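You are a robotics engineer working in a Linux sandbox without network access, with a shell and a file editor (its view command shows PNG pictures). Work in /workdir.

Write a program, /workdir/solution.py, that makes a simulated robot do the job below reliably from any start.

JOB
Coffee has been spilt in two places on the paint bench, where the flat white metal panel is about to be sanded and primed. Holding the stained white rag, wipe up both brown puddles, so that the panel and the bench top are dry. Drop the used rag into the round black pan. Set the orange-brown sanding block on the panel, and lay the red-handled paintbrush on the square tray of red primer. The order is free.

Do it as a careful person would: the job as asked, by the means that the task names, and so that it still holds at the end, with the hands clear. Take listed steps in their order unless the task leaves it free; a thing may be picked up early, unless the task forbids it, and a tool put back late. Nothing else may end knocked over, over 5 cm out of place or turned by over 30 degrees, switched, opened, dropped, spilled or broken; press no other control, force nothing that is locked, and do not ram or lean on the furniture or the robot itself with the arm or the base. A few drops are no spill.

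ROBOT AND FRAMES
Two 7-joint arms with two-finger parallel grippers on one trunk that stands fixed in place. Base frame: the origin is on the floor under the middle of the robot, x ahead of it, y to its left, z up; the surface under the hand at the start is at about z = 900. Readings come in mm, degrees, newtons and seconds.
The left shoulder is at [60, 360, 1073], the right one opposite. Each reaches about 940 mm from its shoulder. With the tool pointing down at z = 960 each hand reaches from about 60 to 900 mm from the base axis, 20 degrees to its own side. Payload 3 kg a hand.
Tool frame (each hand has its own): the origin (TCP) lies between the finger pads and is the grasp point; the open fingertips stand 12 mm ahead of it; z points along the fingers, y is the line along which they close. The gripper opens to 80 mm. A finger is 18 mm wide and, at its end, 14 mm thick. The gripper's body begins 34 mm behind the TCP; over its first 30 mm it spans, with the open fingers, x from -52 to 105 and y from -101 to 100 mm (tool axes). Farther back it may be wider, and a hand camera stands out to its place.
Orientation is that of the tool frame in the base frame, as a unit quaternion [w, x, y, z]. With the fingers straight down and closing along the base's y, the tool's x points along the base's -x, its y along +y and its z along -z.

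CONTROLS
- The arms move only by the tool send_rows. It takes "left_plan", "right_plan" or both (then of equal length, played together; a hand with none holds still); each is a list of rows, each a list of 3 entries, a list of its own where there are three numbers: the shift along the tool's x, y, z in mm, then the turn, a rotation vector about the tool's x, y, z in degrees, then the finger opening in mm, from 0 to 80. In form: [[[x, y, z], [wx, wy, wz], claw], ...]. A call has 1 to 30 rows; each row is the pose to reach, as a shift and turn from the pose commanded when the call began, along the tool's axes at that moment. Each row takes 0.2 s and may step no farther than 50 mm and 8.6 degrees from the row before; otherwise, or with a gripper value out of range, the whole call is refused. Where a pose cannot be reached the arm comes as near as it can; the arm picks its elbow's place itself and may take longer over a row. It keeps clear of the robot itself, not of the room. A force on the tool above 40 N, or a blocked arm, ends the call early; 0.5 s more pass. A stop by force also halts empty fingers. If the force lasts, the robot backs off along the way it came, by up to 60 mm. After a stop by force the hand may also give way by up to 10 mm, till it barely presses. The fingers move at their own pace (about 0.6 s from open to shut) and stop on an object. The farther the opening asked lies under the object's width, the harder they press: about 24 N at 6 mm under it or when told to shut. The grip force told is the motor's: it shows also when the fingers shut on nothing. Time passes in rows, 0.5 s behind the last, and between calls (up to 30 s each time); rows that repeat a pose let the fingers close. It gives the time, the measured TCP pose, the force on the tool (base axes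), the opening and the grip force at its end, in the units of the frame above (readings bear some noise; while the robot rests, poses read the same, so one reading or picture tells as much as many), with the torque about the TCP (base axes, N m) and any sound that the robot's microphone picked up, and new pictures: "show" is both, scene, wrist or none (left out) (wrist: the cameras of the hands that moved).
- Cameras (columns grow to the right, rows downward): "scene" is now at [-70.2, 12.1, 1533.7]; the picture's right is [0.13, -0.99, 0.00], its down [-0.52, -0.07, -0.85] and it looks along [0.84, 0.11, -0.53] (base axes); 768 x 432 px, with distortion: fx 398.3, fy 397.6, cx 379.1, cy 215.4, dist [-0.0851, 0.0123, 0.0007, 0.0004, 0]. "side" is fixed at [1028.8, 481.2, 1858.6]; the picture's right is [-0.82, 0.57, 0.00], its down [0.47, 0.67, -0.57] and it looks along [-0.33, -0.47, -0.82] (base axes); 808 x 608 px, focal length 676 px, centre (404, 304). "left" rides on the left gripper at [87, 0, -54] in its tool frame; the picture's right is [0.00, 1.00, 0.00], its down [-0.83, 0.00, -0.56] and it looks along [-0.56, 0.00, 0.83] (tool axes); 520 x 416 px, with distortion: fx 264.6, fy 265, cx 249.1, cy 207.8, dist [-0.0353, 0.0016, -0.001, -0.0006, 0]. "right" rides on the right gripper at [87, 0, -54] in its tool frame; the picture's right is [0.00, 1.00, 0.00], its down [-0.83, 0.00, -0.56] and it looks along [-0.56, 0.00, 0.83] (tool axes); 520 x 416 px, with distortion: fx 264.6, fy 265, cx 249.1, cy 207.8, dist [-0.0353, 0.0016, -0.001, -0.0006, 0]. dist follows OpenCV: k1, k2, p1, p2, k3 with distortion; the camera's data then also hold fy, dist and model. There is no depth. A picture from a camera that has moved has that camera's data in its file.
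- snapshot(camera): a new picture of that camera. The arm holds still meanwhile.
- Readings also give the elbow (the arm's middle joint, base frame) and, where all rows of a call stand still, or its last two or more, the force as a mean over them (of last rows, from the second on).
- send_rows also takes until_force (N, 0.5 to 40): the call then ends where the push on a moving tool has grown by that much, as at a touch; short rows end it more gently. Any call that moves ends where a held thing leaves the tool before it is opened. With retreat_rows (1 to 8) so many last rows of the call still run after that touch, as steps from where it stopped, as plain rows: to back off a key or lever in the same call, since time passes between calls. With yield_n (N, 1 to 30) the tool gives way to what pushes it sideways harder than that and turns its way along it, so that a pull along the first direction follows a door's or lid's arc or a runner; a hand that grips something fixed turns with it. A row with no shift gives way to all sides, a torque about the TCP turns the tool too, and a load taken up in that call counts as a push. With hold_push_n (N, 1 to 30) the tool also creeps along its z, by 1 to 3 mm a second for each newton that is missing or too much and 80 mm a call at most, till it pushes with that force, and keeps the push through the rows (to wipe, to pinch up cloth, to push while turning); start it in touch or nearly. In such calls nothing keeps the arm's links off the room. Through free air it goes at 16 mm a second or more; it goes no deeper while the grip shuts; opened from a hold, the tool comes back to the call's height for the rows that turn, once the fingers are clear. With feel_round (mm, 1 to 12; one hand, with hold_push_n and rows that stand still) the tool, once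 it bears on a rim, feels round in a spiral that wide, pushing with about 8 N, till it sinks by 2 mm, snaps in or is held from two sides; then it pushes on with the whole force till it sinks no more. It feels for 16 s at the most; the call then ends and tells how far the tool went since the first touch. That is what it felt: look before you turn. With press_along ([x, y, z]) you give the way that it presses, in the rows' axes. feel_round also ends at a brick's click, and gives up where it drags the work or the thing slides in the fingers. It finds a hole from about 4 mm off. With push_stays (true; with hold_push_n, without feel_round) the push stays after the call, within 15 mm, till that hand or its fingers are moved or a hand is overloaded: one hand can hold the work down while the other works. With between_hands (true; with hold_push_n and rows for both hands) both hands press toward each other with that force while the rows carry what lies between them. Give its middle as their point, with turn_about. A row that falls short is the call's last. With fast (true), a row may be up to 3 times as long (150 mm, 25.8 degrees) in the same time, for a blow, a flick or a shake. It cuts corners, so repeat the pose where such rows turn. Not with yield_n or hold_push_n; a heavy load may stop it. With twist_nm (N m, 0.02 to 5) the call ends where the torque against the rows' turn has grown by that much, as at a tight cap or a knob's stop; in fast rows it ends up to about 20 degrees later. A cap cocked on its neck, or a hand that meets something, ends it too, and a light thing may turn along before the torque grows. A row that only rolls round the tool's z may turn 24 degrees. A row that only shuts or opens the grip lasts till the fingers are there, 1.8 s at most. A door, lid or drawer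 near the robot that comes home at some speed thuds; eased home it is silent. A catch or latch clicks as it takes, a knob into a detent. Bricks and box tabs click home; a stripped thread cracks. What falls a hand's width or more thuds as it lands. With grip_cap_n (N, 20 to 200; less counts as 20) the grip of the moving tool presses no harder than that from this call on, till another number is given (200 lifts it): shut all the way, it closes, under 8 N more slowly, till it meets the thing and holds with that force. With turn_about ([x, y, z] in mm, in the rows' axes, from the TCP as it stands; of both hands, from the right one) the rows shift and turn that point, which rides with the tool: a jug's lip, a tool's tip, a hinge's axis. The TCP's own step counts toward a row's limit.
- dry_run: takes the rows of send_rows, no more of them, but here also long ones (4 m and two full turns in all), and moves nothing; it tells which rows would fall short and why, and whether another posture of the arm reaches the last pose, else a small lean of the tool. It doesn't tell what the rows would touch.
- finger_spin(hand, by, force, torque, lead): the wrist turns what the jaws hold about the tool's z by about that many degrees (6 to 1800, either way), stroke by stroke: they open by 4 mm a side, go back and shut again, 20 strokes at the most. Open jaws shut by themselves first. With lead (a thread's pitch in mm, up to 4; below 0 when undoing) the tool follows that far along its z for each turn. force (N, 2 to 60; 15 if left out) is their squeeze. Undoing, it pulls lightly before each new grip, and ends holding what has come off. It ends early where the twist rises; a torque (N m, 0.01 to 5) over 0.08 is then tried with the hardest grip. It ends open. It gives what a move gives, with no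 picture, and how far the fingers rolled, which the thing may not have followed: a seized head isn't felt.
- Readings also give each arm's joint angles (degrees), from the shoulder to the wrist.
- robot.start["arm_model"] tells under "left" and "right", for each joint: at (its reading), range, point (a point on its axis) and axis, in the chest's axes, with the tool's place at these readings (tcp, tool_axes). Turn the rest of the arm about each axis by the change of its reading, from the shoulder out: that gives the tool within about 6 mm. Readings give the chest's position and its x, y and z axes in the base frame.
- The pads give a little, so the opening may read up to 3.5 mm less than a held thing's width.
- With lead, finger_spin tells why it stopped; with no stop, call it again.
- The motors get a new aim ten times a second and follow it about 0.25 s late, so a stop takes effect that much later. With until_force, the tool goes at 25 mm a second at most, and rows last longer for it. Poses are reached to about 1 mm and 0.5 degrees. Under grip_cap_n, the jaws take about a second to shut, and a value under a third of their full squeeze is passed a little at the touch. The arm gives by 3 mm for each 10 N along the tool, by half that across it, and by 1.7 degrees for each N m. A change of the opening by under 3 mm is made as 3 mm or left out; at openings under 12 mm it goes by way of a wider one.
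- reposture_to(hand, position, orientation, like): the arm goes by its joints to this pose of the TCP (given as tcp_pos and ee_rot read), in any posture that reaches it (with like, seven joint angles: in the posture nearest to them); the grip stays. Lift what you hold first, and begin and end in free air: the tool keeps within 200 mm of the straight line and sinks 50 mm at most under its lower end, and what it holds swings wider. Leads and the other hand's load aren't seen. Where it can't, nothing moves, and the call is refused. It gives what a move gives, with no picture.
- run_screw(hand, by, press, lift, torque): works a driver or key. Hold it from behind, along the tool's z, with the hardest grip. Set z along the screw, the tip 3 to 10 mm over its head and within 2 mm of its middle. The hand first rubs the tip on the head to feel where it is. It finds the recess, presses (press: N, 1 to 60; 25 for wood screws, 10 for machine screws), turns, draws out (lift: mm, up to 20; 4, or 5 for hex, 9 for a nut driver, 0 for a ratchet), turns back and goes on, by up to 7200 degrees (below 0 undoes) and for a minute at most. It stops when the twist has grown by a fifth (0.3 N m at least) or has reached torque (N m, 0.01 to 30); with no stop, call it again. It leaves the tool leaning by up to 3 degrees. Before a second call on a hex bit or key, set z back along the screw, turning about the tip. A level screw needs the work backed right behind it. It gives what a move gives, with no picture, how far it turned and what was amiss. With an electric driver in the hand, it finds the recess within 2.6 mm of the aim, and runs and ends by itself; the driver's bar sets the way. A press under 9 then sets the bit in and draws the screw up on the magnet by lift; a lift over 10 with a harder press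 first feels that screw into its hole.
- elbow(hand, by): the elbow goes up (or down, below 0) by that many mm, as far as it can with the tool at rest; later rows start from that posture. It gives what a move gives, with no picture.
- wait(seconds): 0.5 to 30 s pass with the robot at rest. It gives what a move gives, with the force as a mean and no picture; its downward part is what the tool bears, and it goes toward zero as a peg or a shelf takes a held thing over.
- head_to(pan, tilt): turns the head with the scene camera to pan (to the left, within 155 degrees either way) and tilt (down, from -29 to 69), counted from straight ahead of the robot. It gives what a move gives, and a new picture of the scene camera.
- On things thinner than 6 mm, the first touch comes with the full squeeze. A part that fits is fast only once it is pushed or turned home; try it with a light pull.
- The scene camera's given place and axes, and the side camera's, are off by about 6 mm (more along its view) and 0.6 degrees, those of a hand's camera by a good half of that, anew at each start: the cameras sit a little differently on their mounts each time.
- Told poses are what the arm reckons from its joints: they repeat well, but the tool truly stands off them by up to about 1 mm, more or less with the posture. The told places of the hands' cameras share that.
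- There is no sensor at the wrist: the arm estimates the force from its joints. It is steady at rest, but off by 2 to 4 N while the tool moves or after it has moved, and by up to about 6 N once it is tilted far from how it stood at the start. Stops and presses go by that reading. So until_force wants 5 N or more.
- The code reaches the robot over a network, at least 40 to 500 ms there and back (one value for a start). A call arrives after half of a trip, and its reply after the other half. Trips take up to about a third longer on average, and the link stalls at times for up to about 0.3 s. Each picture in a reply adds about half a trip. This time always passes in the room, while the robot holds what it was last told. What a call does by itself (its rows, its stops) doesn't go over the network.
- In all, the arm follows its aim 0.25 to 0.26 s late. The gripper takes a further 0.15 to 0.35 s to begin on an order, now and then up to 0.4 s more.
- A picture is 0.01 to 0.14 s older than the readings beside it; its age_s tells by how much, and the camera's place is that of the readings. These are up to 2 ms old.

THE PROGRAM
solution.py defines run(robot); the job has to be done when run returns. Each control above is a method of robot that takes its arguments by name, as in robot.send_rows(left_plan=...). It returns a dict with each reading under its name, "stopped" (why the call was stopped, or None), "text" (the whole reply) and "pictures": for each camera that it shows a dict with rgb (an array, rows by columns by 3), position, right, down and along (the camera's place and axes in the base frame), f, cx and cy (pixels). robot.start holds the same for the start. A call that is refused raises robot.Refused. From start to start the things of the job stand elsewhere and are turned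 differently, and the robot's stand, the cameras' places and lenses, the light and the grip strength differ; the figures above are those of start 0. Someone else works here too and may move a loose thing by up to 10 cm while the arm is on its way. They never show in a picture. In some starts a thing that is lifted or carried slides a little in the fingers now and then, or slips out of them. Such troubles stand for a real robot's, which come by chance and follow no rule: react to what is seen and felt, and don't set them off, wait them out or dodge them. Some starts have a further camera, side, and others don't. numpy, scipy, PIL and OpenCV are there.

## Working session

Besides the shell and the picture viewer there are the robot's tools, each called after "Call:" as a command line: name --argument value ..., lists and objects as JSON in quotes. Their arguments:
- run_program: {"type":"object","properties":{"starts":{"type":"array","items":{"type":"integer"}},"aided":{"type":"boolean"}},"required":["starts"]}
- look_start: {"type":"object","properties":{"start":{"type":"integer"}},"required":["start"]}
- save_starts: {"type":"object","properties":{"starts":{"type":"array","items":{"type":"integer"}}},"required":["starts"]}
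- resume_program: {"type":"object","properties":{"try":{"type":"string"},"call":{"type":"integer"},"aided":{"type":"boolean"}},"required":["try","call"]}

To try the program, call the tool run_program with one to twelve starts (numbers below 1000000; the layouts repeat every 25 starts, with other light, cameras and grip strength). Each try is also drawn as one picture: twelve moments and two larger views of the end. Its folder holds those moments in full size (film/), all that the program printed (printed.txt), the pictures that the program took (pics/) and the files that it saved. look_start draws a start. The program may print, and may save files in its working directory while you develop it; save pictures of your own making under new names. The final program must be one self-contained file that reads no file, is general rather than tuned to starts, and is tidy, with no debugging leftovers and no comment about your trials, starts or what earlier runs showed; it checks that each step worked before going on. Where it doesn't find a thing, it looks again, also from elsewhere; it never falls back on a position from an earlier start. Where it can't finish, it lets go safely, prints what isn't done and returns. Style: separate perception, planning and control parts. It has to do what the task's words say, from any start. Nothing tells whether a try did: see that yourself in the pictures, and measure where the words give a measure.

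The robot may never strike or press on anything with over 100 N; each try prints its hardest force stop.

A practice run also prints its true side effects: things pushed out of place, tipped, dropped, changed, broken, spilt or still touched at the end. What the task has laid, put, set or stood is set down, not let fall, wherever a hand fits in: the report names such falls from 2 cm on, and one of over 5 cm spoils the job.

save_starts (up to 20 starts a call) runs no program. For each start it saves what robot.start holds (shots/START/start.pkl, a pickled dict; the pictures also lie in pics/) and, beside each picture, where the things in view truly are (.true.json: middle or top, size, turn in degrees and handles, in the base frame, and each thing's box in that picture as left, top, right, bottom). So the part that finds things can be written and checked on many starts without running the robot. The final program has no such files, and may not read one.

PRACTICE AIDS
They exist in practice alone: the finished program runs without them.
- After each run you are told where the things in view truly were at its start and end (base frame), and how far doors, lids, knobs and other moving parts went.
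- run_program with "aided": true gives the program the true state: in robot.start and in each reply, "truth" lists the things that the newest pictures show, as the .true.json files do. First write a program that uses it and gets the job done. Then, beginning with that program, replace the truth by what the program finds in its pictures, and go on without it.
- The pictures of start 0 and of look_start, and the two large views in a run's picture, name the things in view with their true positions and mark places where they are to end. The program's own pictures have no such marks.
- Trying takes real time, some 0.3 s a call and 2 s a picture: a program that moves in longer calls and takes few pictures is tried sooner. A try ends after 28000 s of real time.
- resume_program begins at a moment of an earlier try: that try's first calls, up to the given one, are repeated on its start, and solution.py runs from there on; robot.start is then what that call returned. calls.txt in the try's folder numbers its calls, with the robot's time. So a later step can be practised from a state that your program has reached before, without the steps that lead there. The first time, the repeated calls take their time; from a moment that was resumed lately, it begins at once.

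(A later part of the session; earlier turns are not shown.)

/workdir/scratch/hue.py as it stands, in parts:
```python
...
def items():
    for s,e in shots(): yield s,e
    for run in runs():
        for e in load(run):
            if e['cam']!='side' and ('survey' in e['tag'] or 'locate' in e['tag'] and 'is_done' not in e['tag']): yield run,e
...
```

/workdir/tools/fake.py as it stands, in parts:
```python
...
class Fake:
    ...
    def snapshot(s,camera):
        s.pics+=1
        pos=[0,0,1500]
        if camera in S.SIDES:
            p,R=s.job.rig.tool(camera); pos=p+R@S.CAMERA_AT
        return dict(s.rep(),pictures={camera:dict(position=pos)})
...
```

View /workdir/runs/042_start275/film.png

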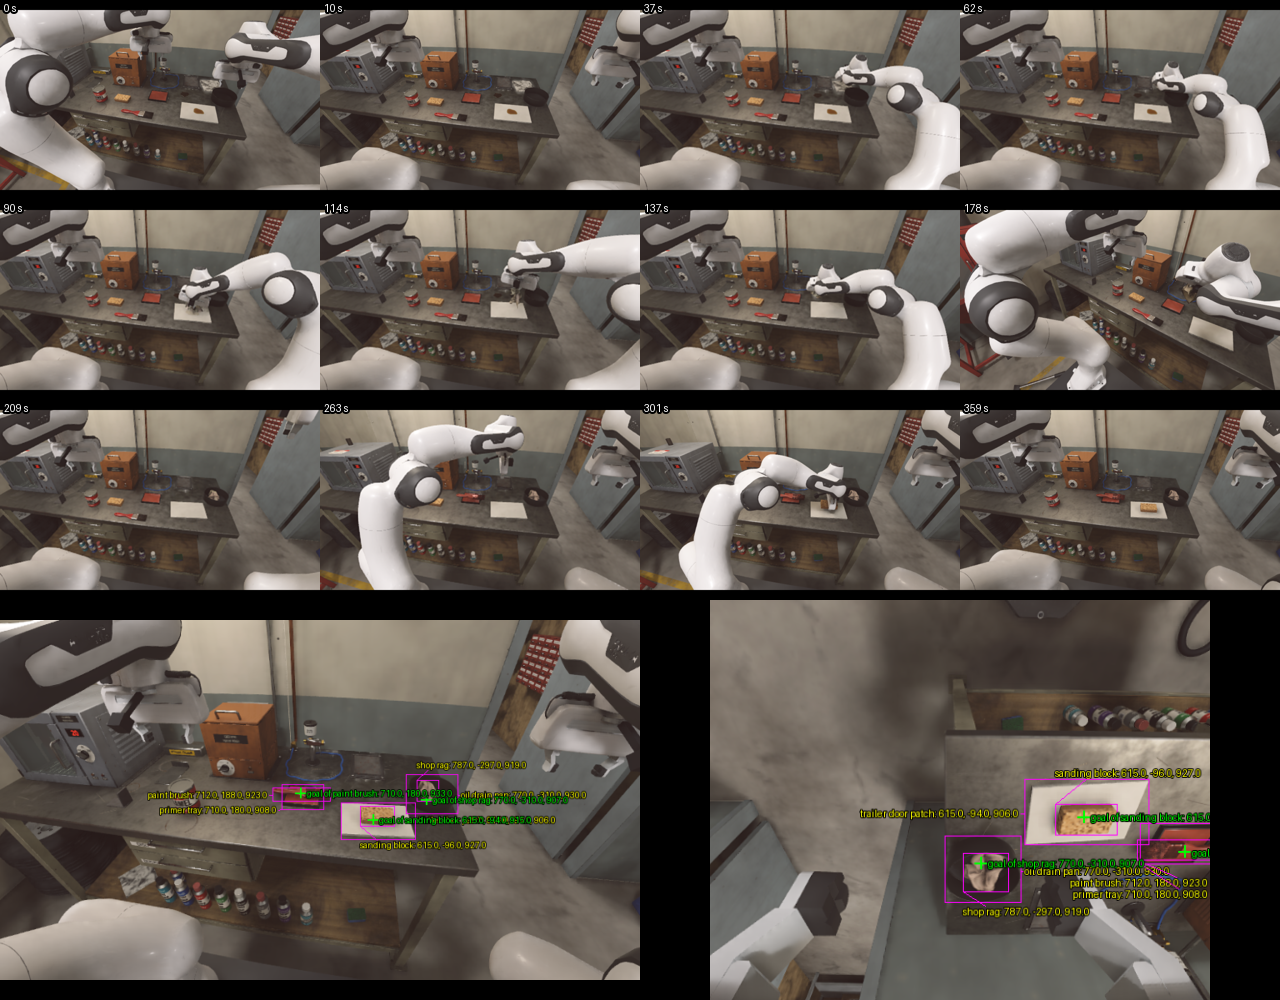

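```bash
cd /workdir && cmp solution.py scratch/final_v7.py && echo same && wc -l solution.py && python3 tools/lint.py; ls; ls runs 2>/dev/null | tail -30
```

```text
same
2030 solution.py
unused __getitem__ 888
unused __contains__ 893
2031 lines
pics
runs
scratch
shots
solution.py
src
start0
tools
039_start255
039_start256
039_start257
039_start258
039_start264
040_start250
041_start259
041_start260
041_start261
041_start262
041_start263
041_start265
041_start266
041_start267
041_start268
041_start269
041_start270
041_start271
042_start272
042_start273
042_start274
042_start275
042_start276
042_start277
042_start278
042_start279
042_start280
042_start281
042_start282
042_start283
```

```bash
cd /workdir && cat src/e_job.py
```

```text
# ======================================================================================
# The job
# ======================================================================================

PINCH_OPENING = 60.0
PINCH_PUSH = 15.0
HOVER = 30.0
TRIES = 4


@dataclass(frozen=True, eq=False)
class Errand:
    """A thing to be set on another."""
    shape: Shape
    onto: Shape
    grips: tuple
    least_margin: float


ERRANDS = (Errand(BRUSH, TRAY, brush_grips(), least_margin=28),
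           Errand(BLOCK, PANEL, block_grips(), least_margin=45))


class Job:
    def __init__(self, robot):
        self.rig = Rig(robot)
        self.hands = [Hand(self.rig, Arm(side, robot.start)) for side in SIDES]
        self.world = World([place[:2] for hand in self.hands for place in (hand.arm.shoulder, hand.arm.rest_pose())])
        for hand in self.hands:
            self.world.clear_way_to(hand.pose[:2])
        self.finder = Finder(self.world, [hand.arm.shoulder[:2] for hand in self.hands])
        self.cameras = {side: HandCamera() for side in SIDES}
        self.overview = []
        self.taken_from = {}
        self.tried = []
        self.rag = RAG

    # ---- Getting about ----

    def planner(self, hand):
        return Planner(hand.arm, self.world)

    def go(self, hand, goal):
        hand.take_route(self.planner(hand).route(hand.pose, goal, hand.asked, hand.load))

    def park(self, hand):
        if hand.load is None and apart(hand.pose[:3], hand.arm.rest_pose()[:3]) > 20:
            self.go(hand, hand.arm.rest_pose())

    def loaded(self):
        return any(hand.load for hand in self.hands)

    def hand_for(self, places):
        """The hand that is loaded, or else the one nearest to the places; the other gets out of its way."""
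        chosen = min(self.hands, key=lambda hand: (hand.load is None, max(hand.arm.span(xy) for xy in places)))
        for hand in self.hands:
            if hand is not chosen:
                self.park(hand)
        return chosen

    # ---- Looking ----

    def view(self, picture):
        own = [OwnHand(*self.rig.tool(hand.side), hand.width, hand.arm.shoulder, hand.elbow,
                       hand.load and hand.load.thing(hand.pose)) for hand in self.hands]
        return View(picture, own)

    def hand_view(self, hand):
        picture, camera = self.rig.picture(hand.side), self.cameras[hand.side]
        if hand.width > OPEN - 2:
            camera.learn(picture)
        return self.view(camera.corrected(picture))

    def look(self, hand, target, radius, earlier=()):
        """A picture of the disc round `target`, from another place than the earlier views."""
        avoid = [view.position for view in earlier]
        hand.take_route(self.planner(hand).route_to_view(hand.pose, target, radius, hand.asked, hand.load, avoid))
        return self.hand_view(hand)

    def survey(self):
        """Views of the whole bench, with the empty hands out of the way."""
        for hand in self.hands:
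            self.park(hand)
        views = [self.view(self.rig.turn_head(pan, 38)) for pan in (38, -22, 8)]
        self.overview = views[-1:]
        return views + [self.hand_view(hand) for hand in self.hands]

    def sight(self, views, shape, near=None):
        thing = self.finder.find(views, shape, near)
        if thing:
            self.world.note(thing)
        return thing

    def search(self, shapes, puddles=0):
        """Survey the bench, then look at it from nearer by as long as something is missing."""
        views, closer = self.survey(), []
        missing = [shape for shape in shapes if not self.sight(views, shape)]
        places = [thing.xy for thing in self.world.things.values() if thing.shape not in FIXTURES]
        while True:
            if puddles and PANEL in self.world:
                self.world.note_puddles(self.finder.puddles(views + closer))
            if not places or not missing and len(self.world.puddles) >= puddles:
                return missing
            place = places.pop() if closer else np.mean(places, axis=0)
            try:
                closer.append(self.look(self.hand_for([place]), at_height(place, BENCH_Z), 190, closer))
            except Trouble as trouble:
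                print(trouble)
                self.recover()
                places = places[:-1]
                continue
            missing = [shape for shape in missing if not self.sight(closer[-1:], shape)]

    def known(self, shape):
        if shape not in self.world and self.search([shape]):
            raise Trouble(f"the {shape.name} is nowhere to be seen")
        return self.world[shape]

    def locate(self, hand, shape):
        """Measure a thing from near by, looking from elsewhere if it isn't seen or has moved."""
        views = []
        for _ in range(TRIES + 1):
            last = self.known(shape)
            radius = (RAG if shape is HEAP else shape).radius + 15
            views.append(self.look(hand, at_height(last.xy, last.top), radius, views))
            thing = self.sight(views[-1:], shape, last)
            if thing and apart(thing.xy, last.xy) < 45:
                return thing
            if not thing and len(views) >= 2:
                self.world.forget(shape)
        raise Trouble(f"the {shape.name} cannot be made out")

    def still_there(self, views, thing, tolerance):
        seen = self.finder.find(views, thing.shape, thing)
        return seen is None or apart(seen.xy, thing.xy) < tolerance

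    def measure_obstacles(self, hand, thing):
        """Take a close look at each tall thing that stands near enough to get in the hand's way."""
        for last in [self.world[shape] for shape in (PAN, *FIXTURES) if shape in self.world]:
            if last.margin(thing.xy) > -170:
                middle = at_height(last.xy, (last.base + last.top) / 2)
                seen = self.finder.find([self.look(hand, middle, last.shape.radius + 40)], last.shape, last)
                if seen and (seen.shape is PAN or apart(seen.xy, last.xy) < 90):
                    self.world.note(seen)

    def hover(self, hand, shape, plan):
        """Bring the hand over the pose that `plan` gives for the thing, till a new look bears the plan out."""
        thing, steady = self.world[shape], False
        pose, outcome = plan(thing)
        for tolerance in np.linspace(0, 9, TRIES):
            self.go(hand, backed_off(pose, APPROACH))
            view = self.hand_view(hand)
            seen = self.sight([view], shape, thing)
            if steady and (not seen or apart(seen.xy, thing.xy) < tolerance):
                return pose, outcome, view
            last, thing = thing, seen or self.locate(hand, shape)
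            steady = apart(thing.xy, last.xy) < 20
            pose, outcome = plan(thing)
            if travel(backed_off(pose, APPROACH), hand.pose) < 0.022:
                return pose, outcome, view
        raise Trouble(f"the {shape.name} does not stay in place")

    def approach(self, hand, shape, plan, gap):
        """Bring the fingers within `gap` of the planned pose; if the thing seems to have moved, look anew."""
        doubted = None
        for _ in range(TRIES):
            pose, outcome, view = self.hover(hand, shape, plan)
            thing = self.world[shape]
            hand.move(backed_off(pose, 75))
            if hand.feel(backed_off(pose, gap), 8) > 4:
                raise Trouble(f"the fingers met something on their way down to the {shape.name}")
            confirmed = doubted is not None and apart(doubted.xy, thing.xy) < 20
            if confirmed or self.finder.unchanged(view, self.hand_view(hand), thing):
                return pose, outcome
            doubted = thing
            hand.move(backed_off(pose, APPROACH), step=20.0)
            self.locate(hand, shape)
        raise Trouble(f"the {shape.name} does not stay in place")

    # ---- The rag ----

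    def take_rag(self, hand):
        def plan(rag):
            return self.planner(hand).pinch(hand.pose, rag, PINCH_OPENING)

        self.measure_obstacles(hand, self.world[self.rag])
        self.locate(hand, self.rag)
        hand.asked = PINCH_OPENING
        pose, load = self.approach(hand, self.rag, plan, gap=14)
        press = hand.pressing(PINCH_PUSH + hand.land(pose))
        self.rag = HEAP
        hand.stay(3, **press)
        hand.grip(0, rows=8, **press)
        hand.follow(backed_off(hand.pose, 4), step=2.0, settle=4)
        self.lifted(hand, load)
        hand.move(backed_off(hand.pose, 30), step=10.0)
        hand.move(self.planner(hand).hoist(hand.pose, load), step=20.0)

    def lifted(self, hand, load):
        self.taken_from[hand.side] = self.world[load.shape]
        self.world.forget(load.shape)
        self.tried.clear()
        hand.take(load)

    def hand_with_rag(self, places):
        if not self.loaded():
            self.take_rag(self.hand_for(places + [self.known(self.rag).xy]))
        return self.hand_for(places)

    def wipe(self, hand, puddle):
        """Lay the rag on a puddle and rub it round, pressing so lightly that the panel stays put."""
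        loops = wiping_loops(puddle, self.world[PANEL])
        points = at_height(np.vstack([loops[0].mean(0), loops[2][::2]]), puddle.centre[2] + 6)
        points = np.vstack([points, points[0] + [0, 0, hand.load.height]])
        low = self.planner(hand).reach(hand.pose, points, 0, hand.load, (PANEL,), tip=True)[0]
        self.go(hand, raised(low, hand.load.height))
        idle = hand.lift_force
        hand.move(raised(low, 45), step=10.0)
        hand.feel(raised(low, 5), 7)
        hand.stay(5)
        gap = max(5.0, hand.pose[2] - low[2])
        for loop in loops:
            poses = np.tile(raised(low, gap), (len(loop) + 1, 1))
            poses[:, :2] = np.vstack([loop, loop[:1]])
            hand.move(poses, step=12.0)
            push = hand.lift_force - idle
            gap = gap + 1.5 if push > 4 else gap if push > 2.5 else max(-0.5, gap - max(2.5, gap / 2))
        hand.move(raised(low, hand.load.height + 10), step=18.0)

    def wet_spots(self, hand, puddle):
        """What is left of a puddle, as seen from near by."""
        views = []
        for _ in range(TRIES):
            views.append(self.look(hand, puddle.centre, 80, views))
            if puddle.on_panel and not self.still_there(views[-1:], self.world[PANEL], 35):
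                shift = -self.world[PANEL].xy + self.locate(hand, PANEL).xy
                puddle = replace(puddle, centre=puddle.centre + at_height(shift, 0.0))
                views.append(self.look(hand, puddle.centre, 80, views))
            spots = self.finder.remains(views[-1], puddle)
            if spots is not None:
                return spots
        raise Trouble("a puddle's place cannot be seen")

    def wipe_up(self):
        self.known(PANEL)
        hand = self.hand_with_rag([puddle.xy for puddle in self.world.puddles] + [self.known(PAN).xy])
        while self.world.puddles:
            puddle, *others = self.world.puddles
            spots = self.wet_spots(hand, puddle) or [puddle]
            puddle = replace(spots[0], radius=puddle.radius)
            self.world.note_puddles([puddle] + others)
            for _ in range(TRIES):
                self.wipe(hand, spots[0])
                spots = self.wet_spots(hand, puddle)
                if not spots:
                    break
            else:
                self.world.note_puddles(others + [puddle])
                raise Trouble("a stain does not come off")
            self.world.note_puddles(others)
        suspects = self.finder.puddles(self.survey())
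        self.world.note_puddles([puddle for puddle in suspects if self.wet_spots(hand, puddle)])
        if self.world.puddles:
            raise Trouble("a puddle is left")

    def drop_rag(self, hand):
        for _ in range(TRIES):
            pan = self.locate(hand, PAN)
            heights = pan.top + np.array([5, hand.load.height + 50])
            low, high = self.planner(hand).reach(hand.pose, at_height([pan.xy] * 2, heights), 70, hand.load, (PAN,))
            self.go(hand, high)
            if self.still_there([self.hand_view(hand)], pan, 18):
                break
        hand.move(low, step=12.0)
        hand.grip(70, rows=6)
        hand.load = None
        self.world.note(Thing(HEAP, pan.xy))
        hand.asked = OPEN
        for _ in range(2 * TRIES):
            hand.move(high, step=20.0)
            if self.shows_rag_in_pan(self.hand_view(hand)):
                break
            hand.move(raised(low, 20), step=20.0)
            hand.shake()

    def shows_rag_in_pan(self, view):
        self.sight([view], PAN, self.world[PAN])
        return self.finder.holds_rag(view, self.world[PAN])

    def rag_is_binned(self):
        pan = self.known(PAN)
        hand, views = self.hand_for([pan.xy]), []
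        for _ in range(2):
            views.append(self.look(hand, at_height(pan.xy, pan.base + 20), PAN.radius + 50, views))
            if self.shows_rag_in_pan(views[-1]):
                return True
        return False

    def bin_rag(self):
        if self.loaded() or not self.rag_is_binned():
            self.drop_rag(self.hand_with_rag([self.known(PAN).xy]))
            if not self.rag_is_binned():
                raise Trouble("the rag is not in the pan")

    # ---- The block and the brush ----

    def draw_nearer(self, hand, errand):
        """Slide a thing that is out of reach, or hemmed in, with the fingertips on its top."""
        def plan(thing):
            return self.planner(hand).slide(hand.pose, thing, self.world[errand.onto], errand.grips, OPEN)

        plan(self.world[errand.shape])
        hand.asked = 0.0
        pose, shift = self.approach(hand, errand.shape, plan, gap=14)
        press = hand.pressing(6 + hand.land(pose))
        if hand.pose[2] < pose[2] - 5:
            raise Trouble(f"the fingertips missed the {errand.shape.name}")
        hand.stay(3, **press)
        hand.follow(shifted(hand.pose, [*shift, 0]), step=8.0, **press)
        thing = self.world[errand.shape]
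        self.world.note(replace(thing, xy=thing.xy + hand.pose[:2] - pose[:2]))
        hand.move(raised(hand.pose, 25), step=12.0)
        hand.asked = OPEN

    def choose_way(self, hand, errand, thing):
        """Either "grip" or "slide"; the way that has been tried in vain at this place yields to the other."""
        tried = [way for way, xy in self.tried if apart(xy, thing.xy) < 20]
        lead = tried.count("grip") - tried.count("slide")
        limit = 0.0 if lead > 0 else BLOCKED if lead < 0 else EASY_GRIP
        direct = self.planner(hand).takes_directly(hand.pose, thing, self.world[errand.onto], errand.grips, OPEN, limit)
        way = "grip" if direct else "slide"
        self.tried.append((way, thing.xy))
        return way

    def pick_up(self, hand, errand):
        def plan(thing):
            return self.planner(hand).grasp(hand.pose, thing, self.world[errand.onto], errand.grips, OPEN)[:2]

        hand.asked = OPEN
        self.locate(hand, errand.onto)
        self.measure_obstacles(hand, self.world[errand.shape])
        for _ in range(TRIES - 1):
            if self.choose_way(hand, errand, self.locate(hand, errand.shape)) == "grip":
                break
            self.draw_nearer(hand, errand)
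        else:
            self.locate(hand, errand.shape)
        _, load = self.approach(hand, errand.shape, plan, gap=0)
        hand.grip(0, rows=5)
        if abs(hand.width - breadth(errand.shape, load.along)) > 8:
            raise Trouble(f"the grip on the {errand.shape.name} is amiss")
        self.lifted(hand, load)
        hand.move(backed_off(hand.pose, HOVER / math.cos(math.radians(load.tilt))), step=10.0)

    def set_down(self, hand, goal):
        """Lower the load till it rests, open, and draw the hand back."""
        if hand.feel(raised(goal, -6), 6) < 1 and hand.feel(raised(goal, -22), 6) < 1 and not hand.load.hangs:
            raise Trouble(f"the {hand.load.shape.name} finds nothing to rest on")
        load, pose = hand.load, hand.pose
        hand.grip(OPEN, rows=4)
        hand.load = None
        self.note_fallen(load, pose)
        hand.move(backed_off(hand.pose, APPROACH), step=20.0)

    def check(self, errand):
        hand = self.hand_for([self.known(errand.onto).xy])
        support = self.locate(hand, errand.onto)
        if support.margin(self.locate(hand, errand.shape).xy) < errand.least_margin:
            raise Trouble(f"the {errand.shape.name} is not on the {errand.onto.name}")

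    def support_stays(self, hand, support):
        """Whether it is where it was measured, or where the head's camera, which is less exact, showed it before."""
        views = [self.hand_view(hand), self.view(self.rig.picture("scene"))]
        return (self.still_there(views, support, 35)
                or self.still_there(views, self.finder.find(self.overview, support.shape, support) or support, 35))

    def carry(self, hand, onto):
        """Bring the load over its support, measuring that anew if it seems to have moved; returns the goal."""
        confirmed = False
        for _ in range(TRIES):
            support = self.world[onto]
            goal = self.planner(hand).placing(hand.pose, hand.load, support, OPEN)
            self.go(hand, raised(goal, HOVER))
            if confirmed or self.support_stays(hand, support):
                return goal
            confirmed = apart(self.locate(hand, onto).xy, support.xy) < 20
        raise Trouble(f"the {onto.name} does not stay in place")

    def put(self, errand):
        places = [self.known(errand.onto).xy]
        if not self.loaded():
            places.append(self.known(errand.shape).xy)
        hand = self.hand_for(places)
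        if hand.load is None:
            self.pick_up(hand, errand)
        self.set_down(hand, self.carry(hand, errand.onto))
        self.check(errand)

    # ---- Setbacks ----

    def note_fallen(self, load, pose):
        xy, yaw, _ = load.place(pose)
        self.world.note(Thing(HEAP if load.hangs else load.shape, xy, float(yaw), self.world.floor(xy)))

    def recover(self):
        """After a setback: note what has slipped, and get the empty hands clear of the bench."""
        for hand in self.hands:
            if hand.load is not None and not hand.holding:
                self.note_fallen(hand.load, hand.pose)
                hand.load = None
            if hand.load is None and hand.width > 5:
                hand.grip(OPEN, rows=4)
            clear = BENCH_Z + (hand.load.height + HOVER if hand.load else APPROACH)
            if hand.pose[2] < clear:
                hand.follow(backed_off(hand.pose, clear - hand.pose[2]), step=12.0)
            if hand.load is None:
                hand.asked = OPEN
            hand.raise_elbow()

    def let_go(self):
        """Put back what a hand still holds, or else set it down where the hand is."""
        for hand in self.hands:
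            if hand.load is None:
                continue
            origin = self.taken_from[hand.side]
            try:
                goal = self.planner(hand).returning(hand.pose, hand.load, origin, OPEN)
                self.go(hand, raised(goal, max(HOVER, hand.load.height * hand.load.hangs)))
            except Trouble as trouble:
                print(trouble)
                goal = hand.pose
                goal[2] = BENCH_Z + (25 if hand.load.hangs else hand.load.height)
            self.set_down(hand, goal)

    def attempt(self, step, *arguments, tries=TRIES):
        """Do a step, trying anew after each setback; tells whether it worked."""
        for _ in range(tries):
            try:
                step(*arguments)
                return True
            except Trouble as trouble:
                print("Setback:", trouble)
                try:
                    self.recover()
                except Trouble as further:
                    print("Setback:", further)
        return False

    # ---- The whole job ----

    def begin(self):
        for hand in self.hands:
            self.cameras[hand.side].learn(self.rig.robot.start["pictures"][hand.side])
            hand.move(hand.arm.rest_pose())
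        self.search([PANEL, TRAY, PAN, RAG, BLOCK, BRUSH, *FIXTURES], puddles=2)

    def run_errands(self):
        """Take the errands in turns, as one thing may be in the other's way; returns those that are left."""
        left = ERRANDS
        for tries in (2, TRIES, TRIES):
            failed = []
            for errand in left:
                self.attempt(self.let_go)
                if not self.attempt(self.put, errand, tries=tries):
                    failed.append(errand)
            self.attempt(self.let_go)
            left = [errand for errand in ERRANDS if errand in failed or not self.attempt(self.check, errand, tries=2)]
            if not left:
                break
        return left

    def work(self):
        """Do the steps; returns what is left undone."""
        self.attempt(self.begin)
        undone = []
        found = len(self.world.puddles)
        if not (self.attempt(self.wipe_up, tries=2 * TRIES) and found >= 2):
            undone.append("the puddles are not both wiped up")
        if not self.attempt(self.bin_rag):
            undone.append("the rag is not in the pan")
        undone += [f"the {errand.shape.name} is not on the {errand.onto.name}" for errand in self.run_errands()]
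        for hand in self.hands:
            self.attempt(self.park, hand)
        return undone


def run(robot):
    undone = Job(robot).work()
    print("Not done: " + "; ".join(undone) if undone else "The job is done.")
```

```bash
cd /workdir && ls runs/042_start275 && sed -n 1,60p runs/042_start275/calls.txt | cut -c1-220 && cat runs/042_start275/printed.txt | head -20
```

```text
calls.txt
film
film.png
pics
printed.txt
solution.py
1 2.7 s send_rows
2 5.3 s send_rows
3 6.7 s head_to
4 8.6 s head_to
5 10.2 s head_to
6 10.4 s snapshot
7 10.7 s snapshot
8 22.8 s send_rows
9 22.9 s snapshot
10 29.5 s send_rows
11 31.1 s send_rows
12 31.2 s snapshot
13 33.5 s send_rows
14 33.6 s snapshot
15 37.4 s send_rows
16 37.5 s snapshot
17 41.4 s send_rows
18 41.5 s snapshot
19 43.0 s send_rows
20 46.2 s send_rows
21 46.3 s snapshot
22 47.4 s send_rows
23 48.9 s send_rows
24 50.1 s send_rows
25 57.1 s send_rows
26 59.1 s send_rows
27 60.9 s send_rows
28 62.1 s send_rows
29 64.5 s send_rows
30 69.3 s send_rows
31 69.4 s snapshot
32 72.4 s send_rows
33 75.6 s send_rows
34 78.0 s send_rows
35 79.6 s send_rows
36 83.4 s send_rows
37 89.6 s send_rows
38 95.6 s send_rows
39 101.7 s send_rows
40 107.9 s send_rows
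41 111.7 s send_rows
42 114.5 s send_rows
43 117.1 s send_rows
44 117.2 s snapshot
45 121.6 s send_rows
46 121.7 s snapshot
47 124.1 s send_rows
48 124.2 s snapshot
49 126.3 s send_rows
50 126.4 s snapshot
51 130.2 s send_rows
52 133.4 s send_rows
53 135.8 s send_rows
54 137.4 s send_rows
55 141.2 s send_rows
56 147.4 s send_rows
57 153.4 s send_rows
58 159.4 s send_rows
59 165.7 s send_rows
60 169.5 s send_rows
The job is done.
```

```bash
cd /workdir && cat src/d_control.py; cat tools/build.sh; cat src/dev.py; cat src/exp12.py; grep -n "def wiping_loops" -A32 src/c_planning.py
```

```text
# ======================================================================================
# Control
# ======================================================================================

class Rig:
    """The robot's calls, with its latest readings."""

    def __init__(self, robot):
        self.robot = robot
        self.readings = dict(robot.start)

    def call(self, method, **arguments):
        try:
            reply = getattr(self.robot, method)(**arguments)
        except self.robot.Refused as refusal:
            raise Trouble(f"{method} was refused: {refusal}") from refusal
        self.readings.update(reply)
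        return reply

    def tool(self, side):
        w, x, y, z = self.readings[f"{side}_ee_rot"]
        return np.array(self.readings[f"{side}_tcp_pos"], float), Rotation.from_quat([x, y, z, w]).as_matrix()

    def picture(self, camera):
        return self.call("snapshot", camera=camera)["pictures"][camera]

    def turn_head(self, pan, tilt):
        return self.call("head_to", pan=float(pan), tilt=float(tilt))["pictures"]["scene"]


class Hand:
    """Moves one hand through poses and works its fingers."""
    ROWS_A_CALL = 27
    TURN_A_ROW = 7.5
    ELBOW_PLAY = 110.0

    def __init__(self, rig, arm):
        self.rig, self.arm, self.side = rig, arm, arm.side
        self.asked = min(OPEN, self.width)
        self.load = None
        self.slipped = False

    @property
    def pose(self):
        roll = self.rig.readings[f"{self.side}_joint angles"][6]
        return self.arm.unwound(pose_from_axes(*self.rig.tool(self.side)), roll)

    @property
    def width(self):
        return float(self.rig.readings[f"{self.side}_gripper_width"])

    @property
    def elbow(self):
        return np.array(self.rig.readings[f"{self.side}_elbow"], float)

    @property
    def lift_force(self):
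        return float(self.rig.readings[f"{self.side}_ft_force"][2])

    @property
    def holding(self):
        return self.load is not None and not self.slipped and self.width > (1.3 if self.load.hangs else 10.0)

    def take(self, load):
        self.load, self.slipped = load, False

    def check_load(self):
        if self.load is not None and not self.holding:
            raise Trouble(f"the {self.load.shape.name} is not in the fingers")

    def _send(self, poses, **options):
        position, axes = self.rig.tool(self.side)
        poses = np.asarray(poses)
        shifts = (poses[:, :3] - position) @ axes
        turns = Rotation.from_matrix(axes.T @ tool_axes(poses)).as_rotvec(degrees=True)
        rows = [[shift.tolist(), turn.tolist(), self.asked] for shift, turn in zip(shifts, turns)]
        return self._play(rows, options)

    def _play(self, rows, options):
        return self._order("send_rows", **{f"{self.side}_plan": rows}, **options)

    def _order(self, method, **arguments):
        stopped = self.rig.call(method, **arguments)["stopped"]
        self.slipped = self.slipped or "left the tool" in (stopped or "")
        return stopped

    def follow(self, waypoints, step=35.0, settle=2, **options):
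        """Go through the waypoints at `step` mm a row; returns why the arm stopped early, or None."""
        poses, last = [], self.pose
        for goal in np.atleast_2d(waypoints):
            turn = abs(goal[3] - last[3]) + apart(goal[4:], last[4:])
            rows = max(1, math.ceil(apart(goal[:3], last[:3]) / step), math.ceil(turn / self.TURN_A_ROW))
            poses.extend(np.linspace(last, goal, rows + 1)[1:])
            last = goal
        for first in range(0, len(poses), self.ROWS_A_CALL):
            part = poses[first:first + self.ROWS_A_CALL]
            stopped = self._send(part + [part[-1]] * settle, **options)
            if stopped:
                return stopped
        return None

    def move(self, waypoints, step=35.0):
        """Follow the waypoints through free air, and make sure that the hand got there."""
        goal = np.atleast_2d(waypoints)[-1]
        stopped = self.follow(waypoints, step)
        if not stopped and apart(self.pose[:3], goal[:3]) > 2.5:
            stopped = self.follow(goal, step)
        self.check_load()
        if stopped or apart(self.pose[:3], goal[:3]) > 8:
            raise Trouble(f"the {self.side} hand did not get there: {stopped}")

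    def take_route(self, route):
        self.move(route, step=35.0 if self.load is None else 25.0)
        self.raise_elbow()
        self.check_load()

    def raise_elbow(self):
        """The elbow drifts sideways and down as the arm moves about; bring it back to where the plans have it."""
        if apart(self.elbow, self.arm.elbow_at(self.pose)) > self.ELBOW_PLAY:
            with contextlib.suppress(Trouble):
                self._order("elbow", hand=self.side, by=300)

    def feel(self, goal, force):
        """Go slowly toward the goal till something pushes back; returns the distance left."""
        self.follow(goal, step=5.0, settle=0, until_force=force)
        self.check_load()
        return apart(self.pose[:3], goal[:3])

    def land(self, pose):
        """Set the fingertips down where `pose` has them; returns the force that was read just before."""
        self.stay(2)
        idle = self.lift_force
        self.feel(raised(pose, -6), 6)
        return idle

    def pressing(self, force):
        """Options that keep the hand pushing straight down."""
        down = self.rig.tool(self.side)[1].T @ [0, 0, -1.0]
        return {"hold_push_n": float(np.clip(force, 1, 30)), "press_along": down.tolist()}

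    def stay(self, rows, **options):
        self._play([[[0.0] * 3, [0.0] * 3, self.asked]] * rows, options)

    def shake(self):
        """Jerk and twist the hand while the fingers work, to rid it of cloth that clings."""
        jerks = [(50, 0), (50, 20), (0, 0), (0, -20), (50, 0), (0, 0)]
        self.asked = OPEN
        self._play([[[0.0, 0.0, -up], [0.0, 0.0, roll], opening]
                    for opening in (OPEN, 25.0, OPEN) for up, roll in jerks], {"fast": True})

    def grip(self, opening, rows=3, **options):
        self.asked = float(opening)
        self.stay(rows, **options)

#!/bin/bash
# usage: build.sh stub|dev|final
cd /workdir
case $1 in
 stub) cat src/a_geometry.py src/b_stub.py src/c_planning.py src/d_control.py src/e_job.py src/dev.py > solution.py;;
 dev) cat src/a_geometry.py src/b_view.py src/b_find.py src/c_planning.py src/d_control.py src/e_job.py src/dev.py > solution.py;;
 exp) cat src/a_geometry.py src/b_view.py src/b_find.py src/c_planning.py src/d_control.py src/e_job.py src/dev.py $2 > solution.py;;
 final) cat src/a_geometry.py src/b_view.py src/b_find.py src/c_planning.py src/d_control.py src/e_job.py > solution.py;;
esac


def hook(job):
    import pickle, sys
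    rig = job.rig
    log = []
    plain = rig.call
    truths = globals().setdefault('TRUTH', {})
    truths.clear()
    last = {}

    def record(reply):
        for t in reply.get('truth', []) or []:
            truths[t['name']] = t
        frames, f = [], sys._getframe()
        while f:
            if isinstance(f.f_locals.get('self'), Job):
                shape = f.f_locals.get('shape')
                frames.append(f.f_code.co_name + (':' + shape.name if isinstance(shape, Shape) else ''))
            f = f.f_back
        tag = '/'.join(n for n in frames[::-1] if n not in ('work', 'attempt', 'hand_view', 'look'))
        for cam, pic in (reply.get('pictures') or {}).items():
            pic = dict(pic)
            if 'rgb' in pic:
                pic['png'] = cv2.imencode('.png', pic.pop('rgb')[..., ::-1])[1].tobytes()
            log.append(dict(cam=cam, tag=tag, pic=pic, truths=dict(truths), now=[t['name'] for t in reply.get('truth', []) or []],
                            readings={k: v for k, v in rig.readings.items() if k not in ('pictures', 'truth', 'text')},
                            world={n: dict(vars(t), shape=vars(t.shape)) for n, t in job.world.things.items()},
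                            loads={h.side: None if h.load is None else dict(vars(h.load), shape=vars(h.load.shape)) for h in job.hands}))
            for t in reply.get('truth', []) or []:
                c = np.array(t['centre']) if 'centre' in t else None
                held = any(h.load is not None for h in job.hands)
                if c is not None and t['name'] in last and not held and t['name'] != 'shop rag' and apart(c, last[t['name']]) > 12 and 'put' not in tag[-3:] and 'check' not in tag and not tag.endswith('bin_rag'):
                    print('  [moved]', reply.get('clock'), tag, t['name'], last[t['name']], c)
                if c is not None:
                    last[t['name']] = c

    def call(method, **arguments):
        before = rig.readings.get(arguments.get('hand', '') + '_joint angles')
        reply = plain(method, **arguments)
        if method == 'elbow':
            print('  [elbow]', reply.get('clock'), arguments['hand'][0], before[:3], reply[arguments['hand'] + '_joint angles'][:3], 'held' * job.loaded())
        if reply.get('stopped') and 'as much as was asked' not in reply['stopped']:
            print('  [stop]', reply.get('clock'), reply['stopped'][:150])
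        record(reply)
        return reply

    same = job.finder.unchanged

    def unchanged(earlier, later, thing):
        ok = same(earlier, later, thing)
        if not ok:
            print('  [changed]', thing.shape.name, rig.readings.get('clock'))
        return ok

    job.finder.unchanged = unchanged
    rig.call = call
    record(rig.robot.start)
    job.dump = lambda: pickle.dump(log, open('log.pkl', 'wb'))


def run(robot):
    np.set_printoptions(suppress=True, precision=1)
    job = Job(robot)
    hook(job)
    globals().get('meddle', lambda job: None)(job)
    try:
        print('UNDONE', job.work(), job.rig.readings.get('clock'))
    finally:
        job.dump()


def meddle(job):
    def work():
        for hand in job.hands:
            hand.asked = OPEN
            hand.follow(backed_off(hand.pose, 60 * (hand.pose[2] < 1100)))
            hand.move(hand.arm.rest_pose())
        job.search([PANEL, TRAY, PAN, BLOCK, BRUSH, *FIXTURES])
        ok = job.attempt(job.put, ERRANDS[0])
        print(job.tried)
        job.park(job.hands[0])
        return ok
    job.work = work
509:def wiping_loops(puddle, panel):
510-    """Loops of points that widen round a puddle and close in again, and keep off the panel's edges."""
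511-    radii = np.array([0.35, 0.7, 1.0, 1.0, 0.65, 0.3]) * np.clip(puddle.radius, 30, 55)
512-    loops = np.array([puddle.xy + ring(radius, 12) for radius in radii])
513-    half = np.array([PANEL.length, PANEL.width]) / 2
514-
515-    def on_panel(xy, inset):
516-        return panel.to_world(np.clip(panel.to_local(xy), inset - half, half - inset))
517-
518-    if puddle.on_panel:
519-        return on_panel(loops, 22)
520-    return loops + np.maximum(panel.margin(loops) + 40, 0)[..., None] * unit(puddle.xy - on_panel(puddle.xy, 10))
```

```bash
cd /workdir && cat > solution.py <<'E'
def run(robot):
    s = robot.start
    print({k: s[k] for k in ("clock", "left_tcp_pos", "left_ft_force", "right_tcp_pos", "right_ft_force", "stopped") if k in s})
    for cam in ("scene",):
        r = robot.snapshot(camera=cam)
        for t in r.get("truth", []):
            if "panel" in t["name"] or "rag" in t["name"]:
                print(cam, {k: v for k, v in t.items() if k != "box"})
E
```

```text
(no output)
```

Call:
resume_program --try "042_start275" --call 35 --aided true

```text
start 275: the program ran to its end; ended at 80 s after 1 calls; force stops 0; side effects: white rag is still touched; white rag was laid on the spill, not wiped over it; picture: runs/043_start275/film.png
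truly, at the start (base frame, mm): shop rag middle [970.0, -251.0, 901.0], its own corners [[867.0, -179.0, 901.0], [900.0, -353.0, 901.0], [1070.0, -318.0, 903.0], [1042.0, -150.0, 901.0]], 100% lying open; oil drain pan middle [770.0, -310.0, 930.0], turned 90.0 degrees; sanding block middle [617.0, 437.0, 915.0], turned -93.0 degrees; trailer door patch middle [590.0, -120.0, 906.0], turned -90.0 degrees; paint brush middle [496.0, 283.0, 908.0], turned -92.0 degrees; primer tray middle [710.0, 180.0, 908.0], turned 90.0 degrees
truly, at the end (base frame, mm): shop rag middle [600.0, -117.0, 924.0], its own corners [[543.0, -85.0, 949.0], [528.0, -136.0, 913.0], [630.0, -127.0, 913.0], [669.0, -88.0, 913.0]], 31% lying open; oil drain pan middle [770.0, -310.0, 930.0], turned 90.0 degrees; sanding block middle [617.0, 437.0, 915.0], turned -93.0 degrees; trailer door patch middle [590.0, -120.0, 906.0], turned -90.0 degrees; paint brush middle [496.0, 283.0, 908.0], turned -92.0 degrees; primer tray middle [710.0, 180.0, 908.0], turned 90.0 degrees
truly, parts that move: spray gun trigger turns from 0 (shut) to 22 (open) degrees: -0 at the start, -0 to -0 on the way, -0 at the end
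{'clock': 79.6, 'left_tcp_pos': [360.0, 389.8, 1302.9], 'left_ft_force': [-0.3, -0.5, -0.2], 'right_tcp_pos': [594.1, -118.8, 942.1], 'right_ft_force': [1.1, 0.5, 4.0], 'stopped': None}
scene {'name': 'shop rag', 'centre': [600.0, -117.0, 924.0], 'corners': [[543.0, -85.0, 949.0], [528.0, -136.0, 913.0], [661.0, -129.0, 929.0], [669.0, -88.0, 913.0]], 'top_z': 970.0, 'own_corners': [[543.0, -85.0, 949.0], [528.0, -136.0, 913.0], [630.0, -127.0, 913.0], [669.0, -88.0, 913.0]], 'lies_open': 0.31}
```

Call:
resume_program --try "042_start275" --call 38 --aided true

```text
start 275: the program ran to its end; ended at 96 s after 1 calls; force stops 0; side effects: white rag is still touched; picture: runs/044_start275/film.png
truly, at the start (base frame, mm): shop rag middle [970.0, -251.0, 901.0], its own corners [[867.0, -179.0, 901.0], [900.0, -353.0, 901.0], [1070.0, -318.0, 903.0], [1042.0, -150.0, 901.0]], 100% lying open; oil drain pan middle [770.0, -310.0, 930.0], turned 90.0 degrees; sanding block middle [617.0, 437.0, 915.0], turned -93.0 degrees; trailer door patch middle [590.0, -120.0, 906.0], turned -90.0 degrees; paint brush middle [496.0, 283.0, 908.0], turned -92.0 degrees; primer tray middle [710.0, 180.0, 908.0], turned 90.0 degrees
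truly, at the end (base frame, mm): shop rag middle [645.0, -111.0, 927.0], its own corners [[575.0, -98.0, 941.0], [699.0, -137.0, 924.0], [622.0, -89.0, 913.0], [651.0, -52.0, 916.0]], 28% lying open; oil drain pan middle [770.0, -310.0, 930.0], turned 90.0 degrees; sanding block middle [617.0, 437.0, 915.0], turned -93.0 degrees; trailer door patch middle [590.0, -120.0, 906.0], turned -90.0 degrees; paint brush middle [496.0, 283.0, 908.0], turned -92.0 degrees; primer tray middle [710.0, 180.0, 908.0], turned 90.0 degrees; spray gun hose middle [956.0, 169.0, 906.0]; spray gun trigger middle [990.0, 151.0, 964.0], turned to -0.0 degrees (shut 0.0, open 22.0)
truly, parts that move: spray gun trigger turns from 0 (shut) to 22 (open) degrees: -0 at the start, -0 to -0 on the way, -0 at the end
{'clock': 95.6, 'left_tcp_pos': [360.1, 389.8, 1302.9], 'left_ft_force': [-0.5, -0.7, 0.0], 'right_tcp_pos': [634.1, -119.1, 933.3], 'right_ft_force': [-0.3, -0.8, 2.5], 'stopped': None}
scene {'name': 'shop rag', 'centre': [645.0, -111.0, 927.0], 'corners': [[575.0, -98.0, 941.0], [660.0, -160.0, 926.0], [699.0, -137.0, 924.0], [651.0, -52.0, 916.0]], 'top_z': 963.0, 'own_corners': [[575.0, -98.0, 941.0], [699.0, -137.0, 924.0], [622.0, -89.0, 913.0], [651.0, -52.0, 916.0]], 'lies_open': 0.28}
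```

Call:
resume_program --try "042_start275" --call 39 --aided true

```text
start 275: the program ran to its end; ended at 102 s after 1 calls; force stops 0; side effects: white rag is still touched; picture: runs/045_start275/film.png
truly, at the start (base frame, mm): shop rag middle [970.0, -251.0, 901.0], its own corners [[867.0, -179.0, 901.0], [900.0, -353.0, 901.0], [1070.0, -318.0, 903.0], [1042.0, -150.0, 901.0]], 100% lying open; oil drain pan middle [770.0, -310.0, 930.0], turned 90.0 degrees; sanding block middle [617.0, 437.0, 915.0], turned -93.0 degrees; trailer door patch middle [590.0, -120.0, 906.0], turned -90.0 degrees; paint brush middle [496.0, 283.0, 908.0], turned -92.0 degrees; primer tray middle [710.0, 180.0, 908.0], turned 90.0 degrees
truly, at the end (base frame, mm): shop rag middle [642.0, -108.0, 927.0], its own corners [[577.0, -96.0, 941.0], [695.0, -110.0, 934.0], [611.0, -90.0, 913.0], [618.0, -61.0, 919.0]], 25% lying open; oil drain pan middle [770.0, -310.0, 930.0], turned 90.0 degrees; sanding block middle [617.0, 437.0, 915.0], turned -93.0 degrees; trailer door patch middle [598.0, -106.0, 906.0], turned -88.0 degrees; paint brush middle [496.0, 283.0, 908.0], turned -92.0 degrees; primer tray middle [710.0, 180.0, 908.0], turned 90.0 degrees; spray gun hose middle [956.0, 169.0, 906.0]; spray gun trigger middle [990.0, 151.0, 964.0], turned to -0.0 degrees (shut 0.0, open 22.0)
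truly, parts that move: spray gun trigger turns from 0 (shut) to 22 (open) degrees: -0 at the start, -0 to -0 on the way, -0 at the end
{'clock': 101.7, 'left_tcp_pos': [359.9, 389.8, 1303.0], 'left_ft_force': [0.1, -0.3, 0.2], 'right_tcp_pos': [635.3, -119.2, 932.4], 'right_ft_force': [-1.3, -3.3, 6.4], 'stopped': None}
scene {'name': 'shop rag', 'centre': [642.0, -108.0, 927.0], 'corners': [[577.0, -96.0, 941.0], [643.0, -151.0, 930.0], [695.0, -110.0, 934.0], [637.0, -58.0, 931.0]], 'top_z': 962.0, 'own_corners': [[577.0, -96.0, 941.0], [695.0, -110.0, 934.0], [611.0, -90.0, 913.0], [618.0, -61.0, 919.0]], 'lies_open': 0.25}
```

Call:
resume_program --try "042_start275" --call 40 --aided true

```text
start 275: the program ran to its end; ended at 108 s after 1 calls; force stops 0; side effects: white rag is still touched; picture: runs/046_start275/film.png
truly, at the start (base frame, mm): shop rag middle [970.0, -251.0, 901.0], its own corners [[867.0, -179.0, 901.0], [900.0, -353.0, 901.0], [1070.0, -318.0, 903.0], [1042.0, -150.0, 901.0]], 100% lying open; oil drain pan middle [770.0, -310.0, 930.0], turned 90.0 degrees; sanding block middle [617.0, 437.0, 915.0], turned -93.0 degrees; trailer door patch middle [590.0, -120.0, 906.0], turned -90.0 degrees; paint brush middle [496.0, 283.0, 908.0], turned -92.0 degrees; primer tray middle [710.0, 180.0, 908.0], turned 90.0 degrees
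truly, at the end (base frame, mm): shop rag middle [634.0, -109.0, 926.0], its own corners [[564.0, -94.0, 940.0], [684.0, -165.0, 919.0], [624.0, -73.0, 913.0], [631.0, -39.0, 913.0]], 36% lying open; oil drain pan middle [770.0, -310.0, 930.0], turned 90.0 degrees; sanding block middle [617.0, 437.0, 915.0], turned -93.0 degrees; trailer door patch middle [614.0, -95.0, 906.0], turned -86.0 degrees; paint brush middle [496.0, 283.0, 908.0], turned -92.0 degrees; primer tray middle [710.0, 180.0, 908.0], turned 90.0 degrees; spray gun hose middle [956.0, 169.0, 906.0]
truly, parts that move: spray gun trigger turns from 0 (shut) to 22 (open) degrees: -0 at the start, -0 to -0 on the way, -0 at the end
{'clock': 107.9, 'left_tcp_pos': [359.8, 389.8, 1303.0], 'left_ft_force': [0.1, -0.5, 0.6], 'right_tcp_pos': [620.3, -120.0, 932.2], 'right_ft_force': [-2.1, -5.5, 9.8], 'stopped': None}
scene {'name': 'shop rag', 'centre': [634.0, -109.0, 926.0], 'corners': [[564.0, -94.0, 940.0], [663.0, -168.0, 925.0], [684.0, -165.0, 919.0], [631.0, -39.0, 913.0]], 'top_z': 962.0, 'own_corners': [[564.0, -94.0, 940.0], [684.0, -165.0, 919.0], [624.0, -73.0, 913.0], [631.0, -39.0, 913.0]], 'lies_open': 0.36}
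```

Call:
resume_program --try "042_start275" --call 41 --aided true

```text
start 275: the program ran to its end; ended at 112 s after 1 calls; force stops 0; side effects: white rag is still touched; picture: runs/047_start275/film.png
truly, at the start (base frame, mm): shop rag middle [970.0, -251.0, 901.0], its own corners [[867.0, -179.0, 901.0], [900.0, -353.0, 901.0], [1070.0, -318.0, 903.0], [1042.0, -150.0, 901.0]], 100% lying open; oil drain pan middle [770.0, -310.0, 930.0], turned 90.0 degrees; sanding block middle [617.0, 437.0, 915.0], turned -93.0 degrees; trailer door patch middle [590.0, -120.0, 906.0], turned -90.0 degrees; paint brush middle [496.0, 283.0, 908.0], turned -92.0 degrees; primer tray middle [710.0, 180.0, 908.0], turned 90.0 degrees
truly, at the end (base frame, mm): shop rag middle [624.0, -110.0, 924.0], its own corners [[552.0, -88.0, 938.0], [657.0, -180.0, 913.0], [625.0, -72.0, 913.0], [635.0, -37.0, 913.0]], 38% lying open; oil drain pan middle [770.0, -310.0, 930.0], turned 90.0 degrees; sanding block middle [617.0, 437.0, 915.0], turned -93.0 degrees; trailer door patch middle [615.0, -94.0, 906.0], turned -86.0 degrees; paint brush middle [496.0, 283.0, 908.0], turned -92.0 degrees; primer tray middle [710.0, 180.0, 908.0], turned 90.0 degrees
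{'clock': 111.7, 'left_tcp_pos': [359.9, 389.7, 1303.0], 'left_ft_force': [-0.2, -0.7, 0.6], 'right_tcp_pos': [606.2, -118.3, 932.3], 'right_ft_force': [-1.6, -2.9, 6.7], 'stopped': None}
scene {'name': 'shop rag', 'centre': [624.0, -110.0, 924.0], 'corners': [[552.0, -88.0, 938.0], [635.0, -177.0, 920.0], [677.0, -109.0, 932.0], [635.0, -37.0, 913.0]], 'top_z': 962.0, 'own_corners': [[552.0, -88.0, 938.0], [657.0, -180.0, 913.0], [625.0, -72.0, 913.0], [635.0, -37.0, 913.0]], 'lies_open': 0.38}
```

Call:
resume_program --try "042_start275" --call 42 --aided true

```text
start 275: the program ran to its end; ended at 115 s after 1 calls; force stops 0; side effects: white rag is still touched; picture: runs/048_start275/film.png
truly, at the start (base frame, mm): shop rag middle [970.0, -251.0, 901.0], its own corners [[867.0, -179.0, 901.0], [900.0, -353.0, 901.0], [1070.0, -318.0, 903.0], [1042.0, -150.0, 901.0]], 100% lying open; oil drain pan middle [770.0, -310.0, 930.0], turned 90.0 degrees; sanding block middle [617.0, 437.0, 915.0], turned -93.0 degrees; trailer door patch middle [590.0, -120.0, 906.0], turned -90.0 degrees; paint brush middle [496.0, 283.0, 908.0], turned -92.0 degrees; primer tray middle [710.0, 180.0, 908.0], turned 90.0 degrees
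truly, at the end (base frame, mm): shop rag middle [601.0, -124.0, 1036.0], its own corners [[569.0, -83.0, 1119.0], [537.0, -135.0, 988.0], [630.0, -117.0, 947.0], [647.0, -121.0, 987.0]], 22% lying open; oil drain pan middle [770.0, -310.0, 930.0], turned 90.0 degrees; sanding block middle [617.0, 437.0, 915.0], turned -93.0 degrees; trailer door patch middle [615.0, -94.0, 906.0], turned -86.0 degrees; paint brush middle [496.0, 283.0, 908.0], turned -92.0 degrees; primer tray middle [710.0, 180.0, 908.0], turned 90.0 degrees
{'clock': 114.5, 'left_tcp_pos': [360.1, 389.8, 1302.9], 'left_ft_force': [0.3, -0.6, 0.5], 'right_tcp_pos': [593.2, -117.8, 1090.9], 'right_ft_force': [-0.5, -0.2, 0.6], 'stopped': None}
scene {'name': 'shop rag', 'centre': [601.0, -125.0, 1036.0], 'corners': [[538.0, -141.0, 988.0], [643.0, -174.0, 1023.0], [648.0, -119.0, 987.0], [568.0, -83.0, 1119.0]], 'top_z': 1119.0, 'own_corners': [[568.0, -83.0, 1119.0], [538.0, -141.0, 988.0], [630.0, -116.0, 947.0], [648.0, -119.0, 987.0]], 'lies_open': 0.24}
```

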